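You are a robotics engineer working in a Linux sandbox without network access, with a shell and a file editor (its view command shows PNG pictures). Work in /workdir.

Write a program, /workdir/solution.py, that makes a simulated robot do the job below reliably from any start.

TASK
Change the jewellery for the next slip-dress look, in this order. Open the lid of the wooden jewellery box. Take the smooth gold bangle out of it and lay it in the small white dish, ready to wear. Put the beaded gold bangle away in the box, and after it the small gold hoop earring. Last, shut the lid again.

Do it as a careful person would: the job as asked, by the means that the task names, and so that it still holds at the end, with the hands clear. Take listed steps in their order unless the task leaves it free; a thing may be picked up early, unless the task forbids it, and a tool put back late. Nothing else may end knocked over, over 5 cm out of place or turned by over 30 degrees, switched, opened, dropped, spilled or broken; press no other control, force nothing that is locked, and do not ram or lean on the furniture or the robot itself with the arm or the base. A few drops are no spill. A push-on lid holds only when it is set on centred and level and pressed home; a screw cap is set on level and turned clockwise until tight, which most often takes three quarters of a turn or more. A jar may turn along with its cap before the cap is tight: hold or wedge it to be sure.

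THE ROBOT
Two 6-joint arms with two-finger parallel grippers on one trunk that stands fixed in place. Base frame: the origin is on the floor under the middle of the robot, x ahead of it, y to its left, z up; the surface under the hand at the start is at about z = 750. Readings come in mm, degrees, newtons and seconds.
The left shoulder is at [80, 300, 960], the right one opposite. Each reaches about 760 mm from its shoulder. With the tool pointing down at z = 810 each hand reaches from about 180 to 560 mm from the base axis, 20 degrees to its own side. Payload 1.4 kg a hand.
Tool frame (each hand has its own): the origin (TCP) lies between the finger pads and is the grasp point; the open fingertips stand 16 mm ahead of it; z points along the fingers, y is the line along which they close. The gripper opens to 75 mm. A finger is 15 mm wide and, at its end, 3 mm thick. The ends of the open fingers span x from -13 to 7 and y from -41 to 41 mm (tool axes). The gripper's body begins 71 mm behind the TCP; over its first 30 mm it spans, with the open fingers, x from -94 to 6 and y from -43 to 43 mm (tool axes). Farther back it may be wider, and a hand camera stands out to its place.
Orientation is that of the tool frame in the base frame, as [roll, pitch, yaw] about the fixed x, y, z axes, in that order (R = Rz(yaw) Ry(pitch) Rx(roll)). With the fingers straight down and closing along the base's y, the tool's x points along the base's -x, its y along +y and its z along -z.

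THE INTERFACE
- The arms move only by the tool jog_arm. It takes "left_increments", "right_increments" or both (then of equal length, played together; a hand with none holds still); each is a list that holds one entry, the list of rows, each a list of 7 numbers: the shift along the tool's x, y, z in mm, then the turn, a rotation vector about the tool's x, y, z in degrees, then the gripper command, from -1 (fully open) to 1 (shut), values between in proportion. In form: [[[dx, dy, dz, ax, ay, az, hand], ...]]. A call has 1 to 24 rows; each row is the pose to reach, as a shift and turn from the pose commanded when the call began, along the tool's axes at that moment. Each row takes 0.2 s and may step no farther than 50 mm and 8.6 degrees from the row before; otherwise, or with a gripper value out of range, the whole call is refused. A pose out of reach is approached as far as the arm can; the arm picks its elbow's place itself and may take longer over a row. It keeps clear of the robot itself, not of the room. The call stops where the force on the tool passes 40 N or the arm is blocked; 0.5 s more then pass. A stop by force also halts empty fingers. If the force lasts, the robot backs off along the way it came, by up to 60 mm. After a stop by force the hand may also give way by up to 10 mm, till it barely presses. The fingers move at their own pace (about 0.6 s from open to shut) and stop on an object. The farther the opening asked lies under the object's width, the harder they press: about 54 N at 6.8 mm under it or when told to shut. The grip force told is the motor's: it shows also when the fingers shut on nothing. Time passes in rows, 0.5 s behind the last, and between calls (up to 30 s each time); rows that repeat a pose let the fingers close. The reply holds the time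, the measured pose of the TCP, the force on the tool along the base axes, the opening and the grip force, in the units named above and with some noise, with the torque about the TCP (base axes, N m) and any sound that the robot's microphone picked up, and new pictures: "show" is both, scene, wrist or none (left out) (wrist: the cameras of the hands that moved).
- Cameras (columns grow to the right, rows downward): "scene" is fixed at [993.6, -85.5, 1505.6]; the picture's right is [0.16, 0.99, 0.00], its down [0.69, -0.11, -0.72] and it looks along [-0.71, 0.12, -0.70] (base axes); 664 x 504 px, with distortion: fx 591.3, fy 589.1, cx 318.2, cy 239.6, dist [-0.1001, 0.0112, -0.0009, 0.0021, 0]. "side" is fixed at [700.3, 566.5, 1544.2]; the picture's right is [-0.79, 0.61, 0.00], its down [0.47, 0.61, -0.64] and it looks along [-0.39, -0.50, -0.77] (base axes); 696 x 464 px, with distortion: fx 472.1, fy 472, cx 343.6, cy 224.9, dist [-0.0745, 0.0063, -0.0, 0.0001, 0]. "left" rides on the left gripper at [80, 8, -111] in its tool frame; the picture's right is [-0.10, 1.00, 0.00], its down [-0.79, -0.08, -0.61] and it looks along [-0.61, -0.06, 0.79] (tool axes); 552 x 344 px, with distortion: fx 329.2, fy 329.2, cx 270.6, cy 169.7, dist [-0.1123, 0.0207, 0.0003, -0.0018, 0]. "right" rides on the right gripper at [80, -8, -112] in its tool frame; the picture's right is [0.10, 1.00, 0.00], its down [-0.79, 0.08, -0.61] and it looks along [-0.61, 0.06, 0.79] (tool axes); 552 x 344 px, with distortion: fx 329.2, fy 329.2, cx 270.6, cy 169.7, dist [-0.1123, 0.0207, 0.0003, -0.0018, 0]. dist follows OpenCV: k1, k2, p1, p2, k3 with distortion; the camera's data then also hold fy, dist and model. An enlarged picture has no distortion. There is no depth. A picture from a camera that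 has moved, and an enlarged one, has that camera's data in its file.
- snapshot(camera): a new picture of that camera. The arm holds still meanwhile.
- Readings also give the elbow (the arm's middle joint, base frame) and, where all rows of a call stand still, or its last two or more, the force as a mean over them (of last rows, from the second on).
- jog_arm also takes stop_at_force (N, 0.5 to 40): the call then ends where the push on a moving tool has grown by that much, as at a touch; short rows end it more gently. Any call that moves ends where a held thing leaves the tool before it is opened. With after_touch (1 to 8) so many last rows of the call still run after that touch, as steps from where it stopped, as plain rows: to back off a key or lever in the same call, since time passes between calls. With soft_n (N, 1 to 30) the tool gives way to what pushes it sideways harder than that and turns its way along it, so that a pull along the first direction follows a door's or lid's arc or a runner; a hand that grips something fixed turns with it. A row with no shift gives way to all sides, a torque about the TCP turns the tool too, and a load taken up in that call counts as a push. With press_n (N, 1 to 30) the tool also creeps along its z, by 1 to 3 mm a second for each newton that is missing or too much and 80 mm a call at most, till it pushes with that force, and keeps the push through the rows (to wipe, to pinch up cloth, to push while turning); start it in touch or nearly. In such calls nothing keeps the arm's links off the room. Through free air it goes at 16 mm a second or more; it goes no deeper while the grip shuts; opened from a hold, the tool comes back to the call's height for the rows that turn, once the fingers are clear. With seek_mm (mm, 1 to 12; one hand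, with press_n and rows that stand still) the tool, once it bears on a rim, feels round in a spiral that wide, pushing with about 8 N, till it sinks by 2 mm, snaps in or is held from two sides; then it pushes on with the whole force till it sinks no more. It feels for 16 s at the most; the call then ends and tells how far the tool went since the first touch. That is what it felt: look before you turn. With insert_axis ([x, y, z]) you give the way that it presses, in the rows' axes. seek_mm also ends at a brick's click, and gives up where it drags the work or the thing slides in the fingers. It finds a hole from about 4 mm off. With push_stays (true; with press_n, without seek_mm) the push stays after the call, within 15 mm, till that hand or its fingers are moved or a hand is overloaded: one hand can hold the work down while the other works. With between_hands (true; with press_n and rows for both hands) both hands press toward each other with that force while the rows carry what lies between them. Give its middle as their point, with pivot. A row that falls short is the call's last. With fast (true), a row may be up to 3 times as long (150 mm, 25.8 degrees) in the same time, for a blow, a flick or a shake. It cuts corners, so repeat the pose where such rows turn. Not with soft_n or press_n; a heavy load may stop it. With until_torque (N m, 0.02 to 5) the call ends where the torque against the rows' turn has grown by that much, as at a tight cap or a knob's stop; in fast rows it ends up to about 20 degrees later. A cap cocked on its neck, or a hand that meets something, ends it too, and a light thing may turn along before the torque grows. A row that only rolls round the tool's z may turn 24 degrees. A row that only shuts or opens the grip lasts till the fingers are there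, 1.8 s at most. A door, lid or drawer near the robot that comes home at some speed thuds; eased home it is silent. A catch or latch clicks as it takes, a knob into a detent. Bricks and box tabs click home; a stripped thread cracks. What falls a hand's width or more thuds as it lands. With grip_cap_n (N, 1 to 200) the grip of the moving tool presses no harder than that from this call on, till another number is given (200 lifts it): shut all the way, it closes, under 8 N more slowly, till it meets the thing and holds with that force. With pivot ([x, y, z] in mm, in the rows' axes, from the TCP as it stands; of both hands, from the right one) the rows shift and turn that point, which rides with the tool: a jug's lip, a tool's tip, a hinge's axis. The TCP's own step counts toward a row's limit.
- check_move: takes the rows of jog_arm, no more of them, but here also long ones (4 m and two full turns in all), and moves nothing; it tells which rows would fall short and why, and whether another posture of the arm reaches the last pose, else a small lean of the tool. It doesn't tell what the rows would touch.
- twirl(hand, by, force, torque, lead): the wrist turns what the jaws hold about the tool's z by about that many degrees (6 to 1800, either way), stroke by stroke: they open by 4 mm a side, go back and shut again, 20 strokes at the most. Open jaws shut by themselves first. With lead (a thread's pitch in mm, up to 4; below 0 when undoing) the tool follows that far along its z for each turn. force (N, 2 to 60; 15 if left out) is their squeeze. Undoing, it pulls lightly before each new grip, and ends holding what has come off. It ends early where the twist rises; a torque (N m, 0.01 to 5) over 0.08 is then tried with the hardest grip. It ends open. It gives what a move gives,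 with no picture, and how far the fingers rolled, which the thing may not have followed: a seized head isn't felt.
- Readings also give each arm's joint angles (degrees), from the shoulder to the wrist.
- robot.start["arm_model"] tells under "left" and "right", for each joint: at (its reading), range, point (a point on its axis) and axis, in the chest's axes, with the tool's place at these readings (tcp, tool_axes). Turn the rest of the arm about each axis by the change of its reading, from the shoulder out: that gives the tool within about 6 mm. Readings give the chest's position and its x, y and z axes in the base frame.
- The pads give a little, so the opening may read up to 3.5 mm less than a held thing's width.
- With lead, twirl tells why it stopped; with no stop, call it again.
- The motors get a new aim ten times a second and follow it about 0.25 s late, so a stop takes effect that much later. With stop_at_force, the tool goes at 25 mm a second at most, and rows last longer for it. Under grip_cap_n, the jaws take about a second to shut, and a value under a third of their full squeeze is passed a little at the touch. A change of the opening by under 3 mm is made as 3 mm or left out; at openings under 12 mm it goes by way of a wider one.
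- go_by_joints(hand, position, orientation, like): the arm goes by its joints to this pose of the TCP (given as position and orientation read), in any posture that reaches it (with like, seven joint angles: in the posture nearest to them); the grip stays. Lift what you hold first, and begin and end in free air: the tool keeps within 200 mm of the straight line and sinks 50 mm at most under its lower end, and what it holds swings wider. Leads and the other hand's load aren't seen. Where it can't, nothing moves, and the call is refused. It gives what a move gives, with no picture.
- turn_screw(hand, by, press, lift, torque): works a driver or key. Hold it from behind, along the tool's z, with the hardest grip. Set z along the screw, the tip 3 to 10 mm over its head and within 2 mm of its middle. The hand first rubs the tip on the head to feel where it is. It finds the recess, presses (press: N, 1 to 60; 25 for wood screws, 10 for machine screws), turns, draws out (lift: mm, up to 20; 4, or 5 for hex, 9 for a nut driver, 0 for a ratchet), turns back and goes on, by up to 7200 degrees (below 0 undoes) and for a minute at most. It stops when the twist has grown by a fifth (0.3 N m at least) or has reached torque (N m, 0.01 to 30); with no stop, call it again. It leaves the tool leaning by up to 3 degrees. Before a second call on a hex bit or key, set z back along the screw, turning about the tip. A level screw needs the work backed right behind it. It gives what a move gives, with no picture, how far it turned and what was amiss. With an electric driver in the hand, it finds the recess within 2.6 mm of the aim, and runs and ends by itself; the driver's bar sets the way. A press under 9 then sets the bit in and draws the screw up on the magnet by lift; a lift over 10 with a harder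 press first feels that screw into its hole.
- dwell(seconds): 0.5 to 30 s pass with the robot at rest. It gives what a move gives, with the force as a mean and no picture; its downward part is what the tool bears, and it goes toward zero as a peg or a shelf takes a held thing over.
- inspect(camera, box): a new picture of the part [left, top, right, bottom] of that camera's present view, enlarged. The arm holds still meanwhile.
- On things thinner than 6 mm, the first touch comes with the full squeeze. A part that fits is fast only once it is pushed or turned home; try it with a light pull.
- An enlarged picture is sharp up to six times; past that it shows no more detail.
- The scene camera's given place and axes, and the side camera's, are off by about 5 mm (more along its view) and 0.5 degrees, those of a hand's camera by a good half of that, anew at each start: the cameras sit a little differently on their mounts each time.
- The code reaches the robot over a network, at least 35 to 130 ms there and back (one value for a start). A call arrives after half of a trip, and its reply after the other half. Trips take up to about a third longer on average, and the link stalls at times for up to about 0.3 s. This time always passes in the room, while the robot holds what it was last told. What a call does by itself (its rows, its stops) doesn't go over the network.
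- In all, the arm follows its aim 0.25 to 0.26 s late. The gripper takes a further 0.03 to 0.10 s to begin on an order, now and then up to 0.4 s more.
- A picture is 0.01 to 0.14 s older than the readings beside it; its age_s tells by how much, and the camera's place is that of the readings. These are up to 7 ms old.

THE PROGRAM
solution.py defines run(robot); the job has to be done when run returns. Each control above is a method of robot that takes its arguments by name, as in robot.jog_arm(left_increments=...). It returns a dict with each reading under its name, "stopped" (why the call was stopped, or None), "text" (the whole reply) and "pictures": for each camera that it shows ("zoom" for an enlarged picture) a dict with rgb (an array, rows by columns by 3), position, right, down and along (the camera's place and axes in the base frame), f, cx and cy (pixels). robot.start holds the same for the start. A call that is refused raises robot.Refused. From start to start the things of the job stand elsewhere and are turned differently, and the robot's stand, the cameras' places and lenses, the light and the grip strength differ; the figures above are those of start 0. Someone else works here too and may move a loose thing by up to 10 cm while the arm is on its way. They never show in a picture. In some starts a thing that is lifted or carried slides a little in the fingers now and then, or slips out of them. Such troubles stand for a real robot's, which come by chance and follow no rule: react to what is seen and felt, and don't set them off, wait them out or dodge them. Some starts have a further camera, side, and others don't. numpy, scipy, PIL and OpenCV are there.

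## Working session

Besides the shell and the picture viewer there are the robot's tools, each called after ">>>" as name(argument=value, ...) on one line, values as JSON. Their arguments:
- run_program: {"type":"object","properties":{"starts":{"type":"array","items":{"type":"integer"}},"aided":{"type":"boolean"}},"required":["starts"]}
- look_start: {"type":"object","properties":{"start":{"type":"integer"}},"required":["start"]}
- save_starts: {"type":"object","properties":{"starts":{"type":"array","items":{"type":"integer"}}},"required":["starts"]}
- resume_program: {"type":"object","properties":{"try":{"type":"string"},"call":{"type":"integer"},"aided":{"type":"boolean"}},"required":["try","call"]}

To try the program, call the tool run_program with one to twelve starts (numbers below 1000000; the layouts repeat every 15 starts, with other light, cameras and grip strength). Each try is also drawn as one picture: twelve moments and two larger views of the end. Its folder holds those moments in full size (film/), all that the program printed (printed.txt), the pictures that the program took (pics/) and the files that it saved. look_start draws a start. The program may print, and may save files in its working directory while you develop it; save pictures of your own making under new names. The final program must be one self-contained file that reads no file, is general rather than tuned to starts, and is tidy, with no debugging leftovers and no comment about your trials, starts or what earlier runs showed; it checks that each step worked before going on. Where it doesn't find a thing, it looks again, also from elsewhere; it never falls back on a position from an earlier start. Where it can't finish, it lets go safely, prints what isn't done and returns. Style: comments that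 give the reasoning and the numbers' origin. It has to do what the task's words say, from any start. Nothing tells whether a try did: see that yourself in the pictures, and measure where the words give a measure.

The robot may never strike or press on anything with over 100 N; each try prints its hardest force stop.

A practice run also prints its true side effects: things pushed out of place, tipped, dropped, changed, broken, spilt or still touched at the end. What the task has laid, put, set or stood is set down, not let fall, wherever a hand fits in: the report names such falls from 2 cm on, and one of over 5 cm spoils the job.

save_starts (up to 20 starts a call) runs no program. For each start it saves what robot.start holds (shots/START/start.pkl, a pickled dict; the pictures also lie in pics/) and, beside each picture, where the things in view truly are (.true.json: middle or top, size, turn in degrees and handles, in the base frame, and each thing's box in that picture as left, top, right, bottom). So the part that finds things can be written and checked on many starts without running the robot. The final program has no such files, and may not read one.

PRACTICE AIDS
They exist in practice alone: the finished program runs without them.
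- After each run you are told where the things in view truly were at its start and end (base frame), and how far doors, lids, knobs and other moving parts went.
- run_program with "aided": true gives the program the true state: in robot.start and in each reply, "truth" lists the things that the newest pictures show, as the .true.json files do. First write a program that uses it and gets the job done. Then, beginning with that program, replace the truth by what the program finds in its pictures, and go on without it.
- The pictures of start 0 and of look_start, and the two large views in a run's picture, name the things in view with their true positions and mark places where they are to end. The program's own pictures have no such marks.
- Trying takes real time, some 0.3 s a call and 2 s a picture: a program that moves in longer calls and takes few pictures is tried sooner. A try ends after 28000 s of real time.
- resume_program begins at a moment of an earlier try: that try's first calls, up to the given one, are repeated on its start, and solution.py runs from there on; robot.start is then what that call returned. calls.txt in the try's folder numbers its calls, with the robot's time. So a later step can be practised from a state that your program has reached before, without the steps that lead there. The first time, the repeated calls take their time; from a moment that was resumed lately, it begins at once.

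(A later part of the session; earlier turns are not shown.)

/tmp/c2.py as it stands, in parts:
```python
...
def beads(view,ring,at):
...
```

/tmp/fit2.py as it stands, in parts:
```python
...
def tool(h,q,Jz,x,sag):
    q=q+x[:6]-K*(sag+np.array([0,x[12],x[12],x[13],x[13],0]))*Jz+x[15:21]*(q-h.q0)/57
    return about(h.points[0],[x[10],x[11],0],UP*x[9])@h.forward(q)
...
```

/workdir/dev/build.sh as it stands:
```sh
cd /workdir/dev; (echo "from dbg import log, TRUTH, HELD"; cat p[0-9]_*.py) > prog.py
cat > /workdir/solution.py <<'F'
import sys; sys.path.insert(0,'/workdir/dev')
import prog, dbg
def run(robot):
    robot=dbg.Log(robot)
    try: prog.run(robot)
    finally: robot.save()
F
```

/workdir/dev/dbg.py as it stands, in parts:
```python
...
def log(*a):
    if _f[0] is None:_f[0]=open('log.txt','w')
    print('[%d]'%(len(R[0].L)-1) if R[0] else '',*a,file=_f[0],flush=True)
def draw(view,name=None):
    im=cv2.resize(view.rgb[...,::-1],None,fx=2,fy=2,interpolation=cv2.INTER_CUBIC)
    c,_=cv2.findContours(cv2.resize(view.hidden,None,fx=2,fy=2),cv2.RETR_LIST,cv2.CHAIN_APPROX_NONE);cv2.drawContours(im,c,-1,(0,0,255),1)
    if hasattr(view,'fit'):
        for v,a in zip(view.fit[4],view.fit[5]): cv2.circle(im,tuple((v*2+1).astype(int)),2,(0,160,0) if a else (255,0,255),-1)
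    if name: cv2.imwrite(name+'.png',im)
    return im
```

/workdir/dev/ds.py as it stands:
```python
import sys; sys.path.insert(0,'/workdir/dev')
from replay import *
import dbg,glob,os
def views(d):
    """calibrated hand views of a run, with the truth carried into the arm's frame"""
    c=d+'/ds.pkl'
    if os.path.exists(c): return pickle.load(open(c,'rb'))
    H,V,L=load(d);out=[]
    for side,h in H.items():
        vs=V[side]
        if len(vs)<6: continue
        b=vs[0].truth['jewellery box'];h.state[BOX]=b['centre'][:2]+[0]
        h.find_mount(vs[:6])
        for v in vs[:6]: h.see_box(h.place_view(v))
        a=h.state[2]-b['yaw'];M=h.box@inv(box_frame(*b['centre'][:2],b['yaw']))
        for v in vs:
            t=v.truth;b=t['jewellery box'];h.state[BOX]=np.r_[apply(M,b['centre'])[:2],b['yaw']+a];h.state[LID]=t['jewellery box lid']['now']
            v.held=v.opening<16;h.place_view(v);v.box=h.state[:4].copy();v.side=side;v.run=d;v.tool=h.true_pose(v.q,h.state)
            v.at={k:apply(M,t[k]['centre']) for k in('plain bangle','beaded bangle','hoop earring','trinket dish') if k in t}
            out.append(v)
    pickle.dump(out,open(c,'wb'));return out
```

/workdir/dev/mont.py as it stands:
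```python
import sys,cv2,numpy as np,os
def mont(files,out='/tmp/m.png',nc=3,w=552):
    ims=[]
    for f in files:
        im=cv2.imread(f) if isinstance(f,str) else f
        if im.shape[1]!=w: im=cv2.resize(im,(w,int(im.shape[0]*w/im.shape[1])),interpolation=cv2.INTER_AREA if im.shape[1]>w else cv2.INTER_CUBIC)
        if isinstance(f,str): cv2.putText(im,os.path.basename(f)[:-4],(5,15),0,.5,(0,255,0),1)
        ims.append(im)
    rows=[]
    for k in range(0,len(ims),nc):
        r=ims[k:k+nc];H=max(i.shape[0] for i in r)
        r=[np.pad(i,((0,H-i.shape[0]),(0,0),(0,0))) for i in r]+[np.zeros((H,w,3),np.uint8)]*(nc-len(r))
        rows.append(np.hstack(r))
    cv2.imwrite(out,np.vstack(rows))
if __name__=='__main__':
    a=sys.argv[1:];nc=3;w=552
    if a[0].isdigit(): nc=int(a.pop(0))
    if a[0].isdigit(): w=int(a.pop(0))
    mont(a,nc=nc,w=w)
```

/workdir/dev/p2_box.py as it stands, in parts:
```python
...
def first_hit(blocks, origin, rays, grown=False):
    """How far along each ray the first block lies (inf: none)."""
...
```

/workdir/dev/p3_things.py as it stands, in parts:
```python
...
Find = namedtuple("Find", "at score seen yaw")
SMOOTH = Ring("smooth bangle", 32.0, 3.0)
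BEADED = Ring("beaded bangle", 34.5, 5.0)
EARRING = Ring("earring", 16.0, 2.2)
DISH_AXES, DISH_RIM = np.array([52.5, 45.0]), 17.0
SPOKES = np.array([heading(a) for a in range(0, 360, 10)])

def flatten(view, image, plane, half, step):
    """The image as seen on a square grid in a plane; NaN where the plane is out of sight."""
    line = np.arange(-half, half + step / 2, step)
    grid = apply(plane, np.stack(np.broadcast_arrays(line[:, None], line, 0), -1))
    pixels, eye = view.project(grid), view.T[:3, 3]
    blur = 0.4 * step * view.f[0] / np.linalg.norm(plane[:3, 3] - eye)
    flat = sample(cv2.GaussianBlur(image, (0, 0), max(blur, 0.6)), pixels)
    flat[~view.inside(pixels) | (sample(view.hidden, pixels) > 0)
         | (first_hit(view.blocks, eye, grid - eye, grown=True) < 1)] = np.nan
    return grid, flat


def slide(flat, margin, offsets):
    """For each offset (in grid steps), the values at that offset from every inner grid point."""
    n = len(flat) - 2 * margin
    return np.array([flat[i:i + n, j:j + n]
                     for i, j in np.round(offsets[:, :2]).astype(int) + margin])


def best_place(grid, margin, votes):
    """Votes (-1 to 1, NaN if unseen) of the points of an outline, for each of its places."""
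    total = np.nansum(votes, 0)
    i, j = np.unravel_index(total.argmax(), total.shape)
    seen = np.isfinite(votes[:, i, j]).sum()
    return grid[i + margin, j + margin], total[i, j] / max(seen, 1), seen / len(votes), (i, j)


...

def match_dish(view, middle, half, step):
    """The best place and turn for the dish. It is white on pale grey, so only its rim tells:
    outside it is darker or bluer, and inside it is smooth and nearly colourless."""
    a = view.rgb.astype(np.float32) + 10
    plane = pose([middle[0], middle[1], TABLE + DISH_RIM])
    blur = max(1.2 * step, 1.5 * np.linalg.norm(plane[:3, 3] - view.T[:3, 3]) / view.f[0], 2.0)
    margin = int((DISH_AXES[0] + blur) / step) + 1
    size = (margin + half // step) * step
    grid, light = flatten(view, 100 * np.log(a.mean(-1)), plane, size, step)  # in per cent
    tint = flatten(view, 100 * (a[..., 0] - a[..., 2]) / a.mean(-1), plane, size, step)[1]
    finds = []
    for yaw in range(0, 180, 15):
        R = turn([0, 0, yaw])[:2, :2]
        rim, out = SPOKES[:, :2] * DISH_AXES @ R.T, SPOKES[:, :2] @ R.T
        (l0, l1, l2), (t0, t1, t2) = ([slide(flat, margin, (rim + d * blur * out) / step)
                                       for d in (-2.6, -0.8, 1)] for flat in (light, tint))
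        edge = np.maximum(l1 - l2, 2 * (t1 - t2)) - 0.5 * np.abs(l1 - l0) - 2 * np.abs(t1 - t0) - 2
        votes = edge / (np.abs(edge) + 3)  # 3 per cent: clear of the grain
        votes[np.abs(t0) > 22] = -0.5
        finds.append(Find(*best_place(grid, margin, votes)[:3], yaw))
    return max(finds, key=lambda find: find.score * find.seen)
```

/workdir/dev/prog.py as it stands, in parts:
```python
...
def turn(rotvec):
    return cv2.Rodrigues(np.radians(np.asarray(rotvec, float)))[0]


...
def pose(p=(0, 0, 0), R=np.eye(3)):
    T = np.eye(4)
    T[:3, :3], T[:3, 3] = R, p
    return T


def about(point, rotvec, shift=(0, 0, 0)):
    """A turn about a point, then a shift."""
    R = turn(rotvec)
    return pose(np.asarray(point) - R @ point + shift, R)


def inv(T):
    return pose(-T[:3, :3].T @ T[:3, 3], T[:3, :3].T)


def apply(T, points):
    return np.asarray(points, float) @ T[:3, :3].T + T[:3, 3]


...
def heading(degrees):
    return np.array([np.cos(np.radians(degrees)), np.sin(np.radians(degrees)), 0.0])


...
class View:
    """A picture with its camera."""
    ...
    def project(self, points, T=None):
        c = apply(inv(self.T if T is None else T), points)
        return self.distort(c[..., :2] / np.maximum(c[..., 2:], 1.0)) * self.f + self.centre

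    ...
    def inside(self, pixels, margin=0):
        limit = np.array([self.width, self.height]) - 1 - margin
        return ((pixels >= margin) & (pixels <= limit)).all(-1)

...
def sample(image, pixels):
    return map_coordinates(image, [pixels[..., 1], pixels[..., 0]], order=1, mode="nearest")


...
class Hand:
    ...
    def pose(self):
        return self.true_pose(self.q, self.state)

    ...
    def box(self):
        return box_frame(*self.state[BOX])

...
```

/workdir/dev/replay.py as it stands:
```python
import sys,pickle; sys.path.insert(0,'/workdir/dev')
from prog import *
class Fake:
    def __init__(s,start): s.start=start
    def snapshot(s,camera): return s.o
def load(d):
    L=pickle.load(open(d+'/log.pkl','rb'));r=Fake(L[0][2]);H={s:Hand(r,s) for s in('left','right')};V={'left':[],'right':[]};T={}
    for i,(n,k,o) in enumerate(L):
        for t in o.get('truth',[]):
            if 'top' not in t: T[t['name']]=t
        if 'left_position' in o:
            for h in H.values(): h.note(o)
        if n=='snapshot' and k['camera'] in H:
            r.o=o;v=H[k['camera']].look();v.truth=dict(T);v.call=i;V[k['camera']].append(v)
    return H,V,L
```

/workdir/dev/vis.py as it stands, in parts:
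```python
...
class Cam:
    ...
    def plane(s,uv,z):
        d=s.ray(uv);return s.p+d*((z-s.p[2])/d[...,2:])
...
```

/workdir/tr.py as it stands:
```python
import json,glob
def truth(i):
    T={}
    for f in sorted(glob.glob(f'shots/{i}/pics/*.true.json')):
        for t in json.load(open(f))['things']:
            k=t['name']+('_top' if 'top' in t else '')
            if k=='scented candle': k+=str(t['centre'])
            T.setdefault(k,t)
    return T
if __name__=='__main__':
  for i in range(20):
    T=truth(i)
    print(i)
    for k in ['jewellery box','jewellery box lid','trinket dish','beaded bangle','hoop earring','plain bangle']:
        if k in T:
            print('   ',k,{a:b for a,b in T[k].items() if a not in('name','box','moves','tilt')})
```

```bash
cd /workdir; python - <<'F'
p='dev/p3_things.py';s=open(p).read()
s=s.replace('32.0, 3.0','31.0, 3.0').replace('34.5, 5.0','33.0, 5.0').replace('16.0, 2.2','15.8, 2.2')
s=s.replace('''def flatten(view, image, plane, half, step):''','''def read_at(view, image, points):
    """The image's values at points in the room; NaN where they are out of sight."""
    pixels, eye = view.project(points), view.T[:3, 3]
    values = sample(image, pixels)
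    values[~view.inside(pixels) | (sample(view.hidden, pixels) > 0)
           | (first_hit(view.blocks, eye, points - eye, grown=True) < 1)] = np.nan
    return values


def flatten(view, image, plane, half, step):''')
a=s.index('    """The image as seen on a square grid');b=s.index('def slide')
s=s[:a]+'''    """The image as seen on a square grid in a plane."""
    line = np.arange(-half, half + step / 2, step)
    grid = apply(plane, np.stack(np.broadcast_arrays(line[:, None], line, 0), -1))
    blur = 0.4 * step * view.f[0] / np.linalg.norm(plane[:3, 3] - view.T[:3, 3])
    return grid, read_at(view, cv2.GaussianBlur(image, (0, 0), max(blur, 0.6)), grid)


'''+s[b:]
a=s.index('def best_place');b=s.index('def match_dish')
s=s[:a]+'''def best_place(grid, margin, votes, avoid):
    """Votes (-1 to 1, NaN if unseen) of the points of an outline, for each of its places."""
    total, places = np.nansum(votes, 0), grid[margin:-margin, margin:-margin]
    for point in avoid:
        total[np.linalg.norm((places - point)[..., :2], axis=-1) < 20] = -len(votes)
    i, j = np.unravel_index(total.argmax(), total.shape)
    seen = np.isfinite(votes[:, i, j]).sum()
    return places[i, j], total[i, j] / max(seen, 1), seen / len(votes), (i, j)


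def match_ring(view, ring, plane, half, step, avoid=()):
    """The best place for a ring within half mm of the plane's origin. Gold has more green over
    blue than the table, the dish or the wood, so the wire must top both of its sides in that."""
    a = view.rgb.astype(np.float32)
    ray = apply(inv(plane), view.T[:3, 3])
    # Seen at a slant, the wire covers a wider strip of the plane.
    wide = np.hypot(1, SPOKES @ ray / ray[2])[:, None].clip(1, 2.5)
    blur = max(step, 1.5 * np.linalg.norm(ray) / view.f[0], 1.5)
    side, half_wire = (ring.wire + blur) * wide, 0.45 * ring.wire * wide
    margin = int((ring.radius + side.max()) / step) + 1
    grid, flat = flatten(view, a[..., 1] - a[..., 2], plane, (margin + half // step) * step, step)
    inner, *wire, outer = (slide(flat, margin, SPOKES * (ring.radius + d) / step)
                           for d in (-side, -half_wire, 0, half_wire, side))
    ridge = sum(wire) / 3 - np.maximum(inner, outer)
    votes = np.maximum(ridge / (np.abs(ridge) + 8), -0.3)  # 8 grey levels: clear of the grain
    at, score, seen, (i, j) = best_place(grid, margin, votes, avoid)
    # The earring is open over 70 degrees: that is the stretch with the least gold.
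    arc = uniform_filter1d(np.nan_to_num(ridge[:, i, j], nan=15), 7, mode="wrap")
    return Find(at, score, seen, 10.0 * arc.argmin())


def ripple(view, middle):
    """By how many per cent the brightness along a bangle swings in step with 18 beads."""
    angles = np.arange(0, 360, 2)
    circles = middle + np.multiply.outer(np.arange(29, 38, 2), [heading(a) for a in angles])
    light = 100 * np.log(read_at(view, view.rgb.mean(-1) + 20, circles))
    change = np.nan_to_num(light - np.roll(light, 5, axis=1)) / 2  # over half a bead
    power = (np.abs(np.fft.rfft(change)[:, 17:20]) ** 2).sum(1).mean()
    return 2 * np.sqrt(power) / max(np.isfinite(light).sum(1).mean(), 1)


'''+s[b:]
s=s.replace("def match_dish(view, middle, half, step):","def match_dish(view, middle, half, step, avoid=()):").replace("best_place(grid, margin, votes)[:3]","best_place(grid, margin, votes, avoid)[:3]")
open(p,'w').write(s)
F
sh dev/build.sh
cat > /tmp/f.py <<'F'
import sys; sys.path.insert(0,'/workdir/dev');sys.path.insert(0,'/workdir')
from ds import *
import tr
RN={'plain bangle':SMOOTH,'beaded bangle':BEADED,'hoop earring':EARRING}
R={};FP={n:[] for n in RN};TP={n:[] for n in RN};DD=[]
for d in sorted(glob.glob('runs/01[34]_*')):
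    for v in views(d):
        if v.held or (d.endswith('7') and v.call>100): continue
        for n,r in RN.items():
            if n not in v.at: continue
            p=v.at[n]
            if v.box[3]<50 and np.linalg.norm(p[:2]-v.box[:2])<70: continue
            D=np.linalg.norm(p-v.T[:3,3])
            if D>450 or not v.inside(v.project(p),10): continue
            f=match_ring(v,r,pose(p),22,.8)
            if f.seen<.5: continue
            TP[n].append(round(f.score,2))
            if r is not EARRING: R.setdefault(n,[]).append(round(ripple(v,f.at),1))
            if D<330 and D>250:
                f=match_ring(v,r,pose(p),150,2.,avoid=[q+e for k,q in v.at.items() if k!='trinket dish' and (k==n or (r is not EARRING and 'bangle' in k)) for e in [(0,0,0),(14,0,0),(-14,0,0),(0,14,0),(0,-14,0)]])
                f=match_ring(v,r,pose(f.at),6,.6);FP[n].append((round(f.score*f.seen,2),round(f.score,2)))
        if 'plain bangle' in v.at and 'trinket dish' in v.at and np.linalg.norm(v.at['plain bangle']-v.at['trinket dish'])<20 and np.linalg.norm(v.at['trinket dish']-v.T[:3,3])<330:
            f=match_dish(v,v.at['trinket dish'],60,3.);f=match_dish(v,f.at,6,.6);DD.append((d[14:],v.call,round(f.score,2),round(f.seen,2),(f.at-v.at['trinket dish'])[:2].round().tolist()))
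np.set_printoptions(legacy='1.25')
for n in RN: print(n,'TP',sorted(TP[n])[:6],'FP',sorted(FP[n])[-5:],'\n  ripple',sorted(R.get(n,[])))
print(DD)
out=[]
for i in range(20):
    st=pickle.load(open(f'shots/{i}/start.pkl','rb'));T=tr.truth(i)
    v=View(st['pictures']['scene']);f=match_ring(v,BEADED,pose(T['beaded bangle']['centre']),30,1.)
    out.append((round(f.score,2),round(ripple(v,f.at),1)))
print(out)
F
python /tmp/f.py
```

```text
plain bangle TP [0.43, 0.68, 0.7, 0.71, 0.71, 0.72] FP [(0.06, 0.09), (0.07, 0.12), (0.07, 0.13), (0.08, 0.08), (0.09, 0.32)] 
  ripple [1.2, 1.5, 1.7, 1.8, 1.8, 1.8, 1.9, 2.0, 2.0, 2.1, 2.2, 2.2, 2.2, 2.2, 2.4, 2.4, 2.4, 2.4, 2.5, 2.6, 2.6, 2.8, 2.8, 2.9, 3.0, 3.1, 3.5, 3.7, 4.2]
beaded bangle TP [0.7, 0.73, 0.73, 0.74, 0.74, 0.74] FP [(0.11, 0.14), (0.11, 0.18), (0.12, 0.24), (0.14, 0.24), (0.15, 0.31)] 
  ripple [12.6, 12.7, 13.1, 14.1, 15.8, 16.0, 16.0, 16.2, 17.8, 18.9, 19.4, 19.5, 19.8, 19.8, 20.0, 20.2, 21.0, 21.3, 21.6, 21.8, 21.9, 22.1, 22.2, 22.7, 22.8, 22.9, 23.2, 23.2, 23.7, 23.8, 23.9, 24.3, 25.8, 25.8, 25.9, 26.1, 27.7, 28.2, 33.1]
hoop earring TP [0.04, 0.5, 0.51, 0.53, 0.53, 0.53] FP [(0.09, 0.09), (0.09, 0.11), (0.09, 0.11), (0.09, 0.17), (0.11, 0.11)] 
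  ripple []
[('0', 66, 0.5, 1.0, [2.0, 2.0]), ('0', 73, 0.0, 0.0, [-66.0, -66.0]), ('0', 95, 0.43, 0.19, [40.0, -17.0]), ('0', 127, 0.0, 0.0, [-66.0, -66.0]), ('1', 67, 0.49, 1.0, [1.0, 1.0]), ('1', 71, 0.0, 0.0, [-66.0, -66.0]), ('1', 74, 0.0, 0.0, [-66.0, -66.0]), ('1', 94, 0.57, 0.19, [-4.0, -59.0]), ('1', 125, 0.0, 0.0, [-66.0, -66.0]), ('1', 130, 0.0, 0.0, [-66.0, -66.0]), ('1', 135, 0.0, 0.0, [-66.0, -66.0]), ('11', 64, 0.66, 1.0, [1.0, 1.0]), ('11', 68, 0.0, 0.0, [-66.0, -66.0]), ('11', 71, 0.0, 0.0, [-66.0, -66.0]), ('11', 89, 0.06, 0.33, [26.0, -66.0]), ('2', 71, 0.69, 1.0, [-2.0, -1.0]), ('2', 75, 0.46, 0.83, [-5.0, 4.0]), ('2', 78, 0.11, 0.31, [-39.0, -21.0]), ('2', 98, 0.24, 0.25, [34.0, -51.0]), ('2', 105, 0.0, 0.0, [-66.0, -66.0]), ('7', 69, 0.82, 1.0, [-2.0, 3.0]), ('7', 89, 0.2, 0.64, [-2.0, -2.0])]
[(0.83, 13.3), (0.82, 19.2), (0.7, 3.3), (0.77, 13.4), (0.8, 19.7), (0.81, 12.7), (0.79, 20.4), (0.81, 20.5), (0.8, 13.7), (0.73, 13.3), (0.81, 20.2), (0.8, 10.1), (0.78, 12.7), (0.78, 12.2), (0.72, 10.4), (0.78, 20.9), (0.82, 19.8), (0.66, 4.4), (0.82, 18.5), (0.82, 18.0)]
```

```bash
cd /workdir; cat > /tmp/g.py <<'F'
import sys,time; sys.path.insert(0,'/workdir/dev');sys.path.insert(0,'/workdir')
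from ds import *
from mont import mont
RN={'plain bangle':SMOOTH,'beaded bangle':BEADED,'hoop earring':EARRING}
ims=[]
for d in sorted(glob.glob('runs/01[34]_*')):
    for v in views(d):
        if not v.held: continue
        n=min(RN,key=lambda n:np.linalg.norm(v.at.get(n,np.zeros(3))-v.tool[:3,3]));r=RN[n]
        y=v.tool[:3,1];yaw=np.degrees(np.arctan2(y[1],y[0]))-90
        side=np.sign((v.at[n]-v.tool[:3,3])@y)
        wall=apply(v.tool,TIP)+3.5*heading(yaw)+r.wire*UP
        nom=pose(wall+side*r.radius*heading(yaw+90),turn([0,0,yaw]));v.blocks=[]
        t=time.time();best=None
        for droop in (-6,0,6,12,20,30):
            for pitch in (-24,-16,-8,0,8,16,24):
                P=about(wall,-side*droop*heading(yaw)+pitch*heading(yaw+90))@nom
                f=match_ring(v,r,P,12,1.)
                if best is None or f.score*f.seen>best[0].score*best[0].seen: best=(f,P,droop,pitch)
        f,P,droop,pitch=best
        print(d[14:],v.call,n[:5],'%.2f %.2f'%(f.score,f.seen),droop,pitch,'tilt',v.truth[n]['tilt'],'off',(f.at-nom[:3,3])@nom[:3,:3],'true',(v.at[n]-nom[:3,3])@nom[:3,:3],'%.1fs'%(time.time()-t))
        im=dbg.draw(v)
        for p in v.project(f.at+r.radius*SPOKES@P[:3,:3].T): cv2.circle(im,tuple((p*2+1).astype(int)),4,(255,0,0),-1)
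        ims.append(im)
mont(ims[:12],nc=4,w=400)
F
python /tmp/g.py
```

```text
0 56 plain 0.83 0.64 0 0 tilt 2 off [7. 2. 0.] true [ 8.5 -0.4 -0.7] 0.2s
0 81 beade 0.54 0.64 0 0 tilt 3 off [ 2. -3.  0.] true [ 4.3 -0.9 -2.8] 0.3s
0 110 hoop  0.35 0.64 -6 8 tilt 12 off [-0.9  2.1  1.6] true [-1.  -1.7 -0.3] 0.2s
1 57 plain 0.77 0.78 -6 8 tilt 11 off [-11.7   4.2   4.5] true [-8.5  1.6 -0.2] 0.2s
1 82 beade 0.56 0.69 0 0 tilt 0 off [ 1. -3.  0.] true [ 2.6 -3.1 -1.2] 0.3s
1 110 hoop  0.37 0.67 6 -8 tilt 1 off [ 6.1 -4.9 -1.3] true [ 4.6 -0.6 -0.6] 0.1s
11 54 plain 0.75 0.78 -6 8 tilt 7 off [-6.7 -4.2  3.8] true [-4.5 -3.9 -1.9] 0.1s
11 79 beade 0.66 0.64 0 0 tilt 0 off [ 6. -3.  0.] true [ 6.2 -2.1 -2.3] 0.2s
11 103 hoop  0.36 0.64 -6 8 tilt 1 off [-1.9 -2.1  1.7] true [ 1.4 -3.1 -2.7] 0.1s
2 59 plain 0.66 0.75 -6 16 tilt 20 off [-11.2   6.3   5.9] true [-8.6  4.1  0.8] 0.2s
2 87 beade 0.58 0.67 0 0 tilt 1 off [ 3. -3.  0.] true [ 4.3 -2.  -1.2] 0.2s
2 113 hoop  0.64 0.72 20 16 tilt 24 off [-8.4  1.5 -2.8] true [-2.8  0.8 -6.9] 0.1s
7 56 plain 0.79 0.78 -6 8 tilt 7 off [-8.7 -5.2  4. ] true [-4.  -4.5  0.8] 0.2s
7 97 beade 0.80 0.67 0 0 tilt 0 off [ 3. -2.  0.] true [ 3.4 -2.2 -0.3] 0.2s
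7 99 beade 0.76 0.69 0 16 tilt 15 off [ 2.9 -2.  -0.8] true [ 5.8 -5.  -1.7] 0.2s
```

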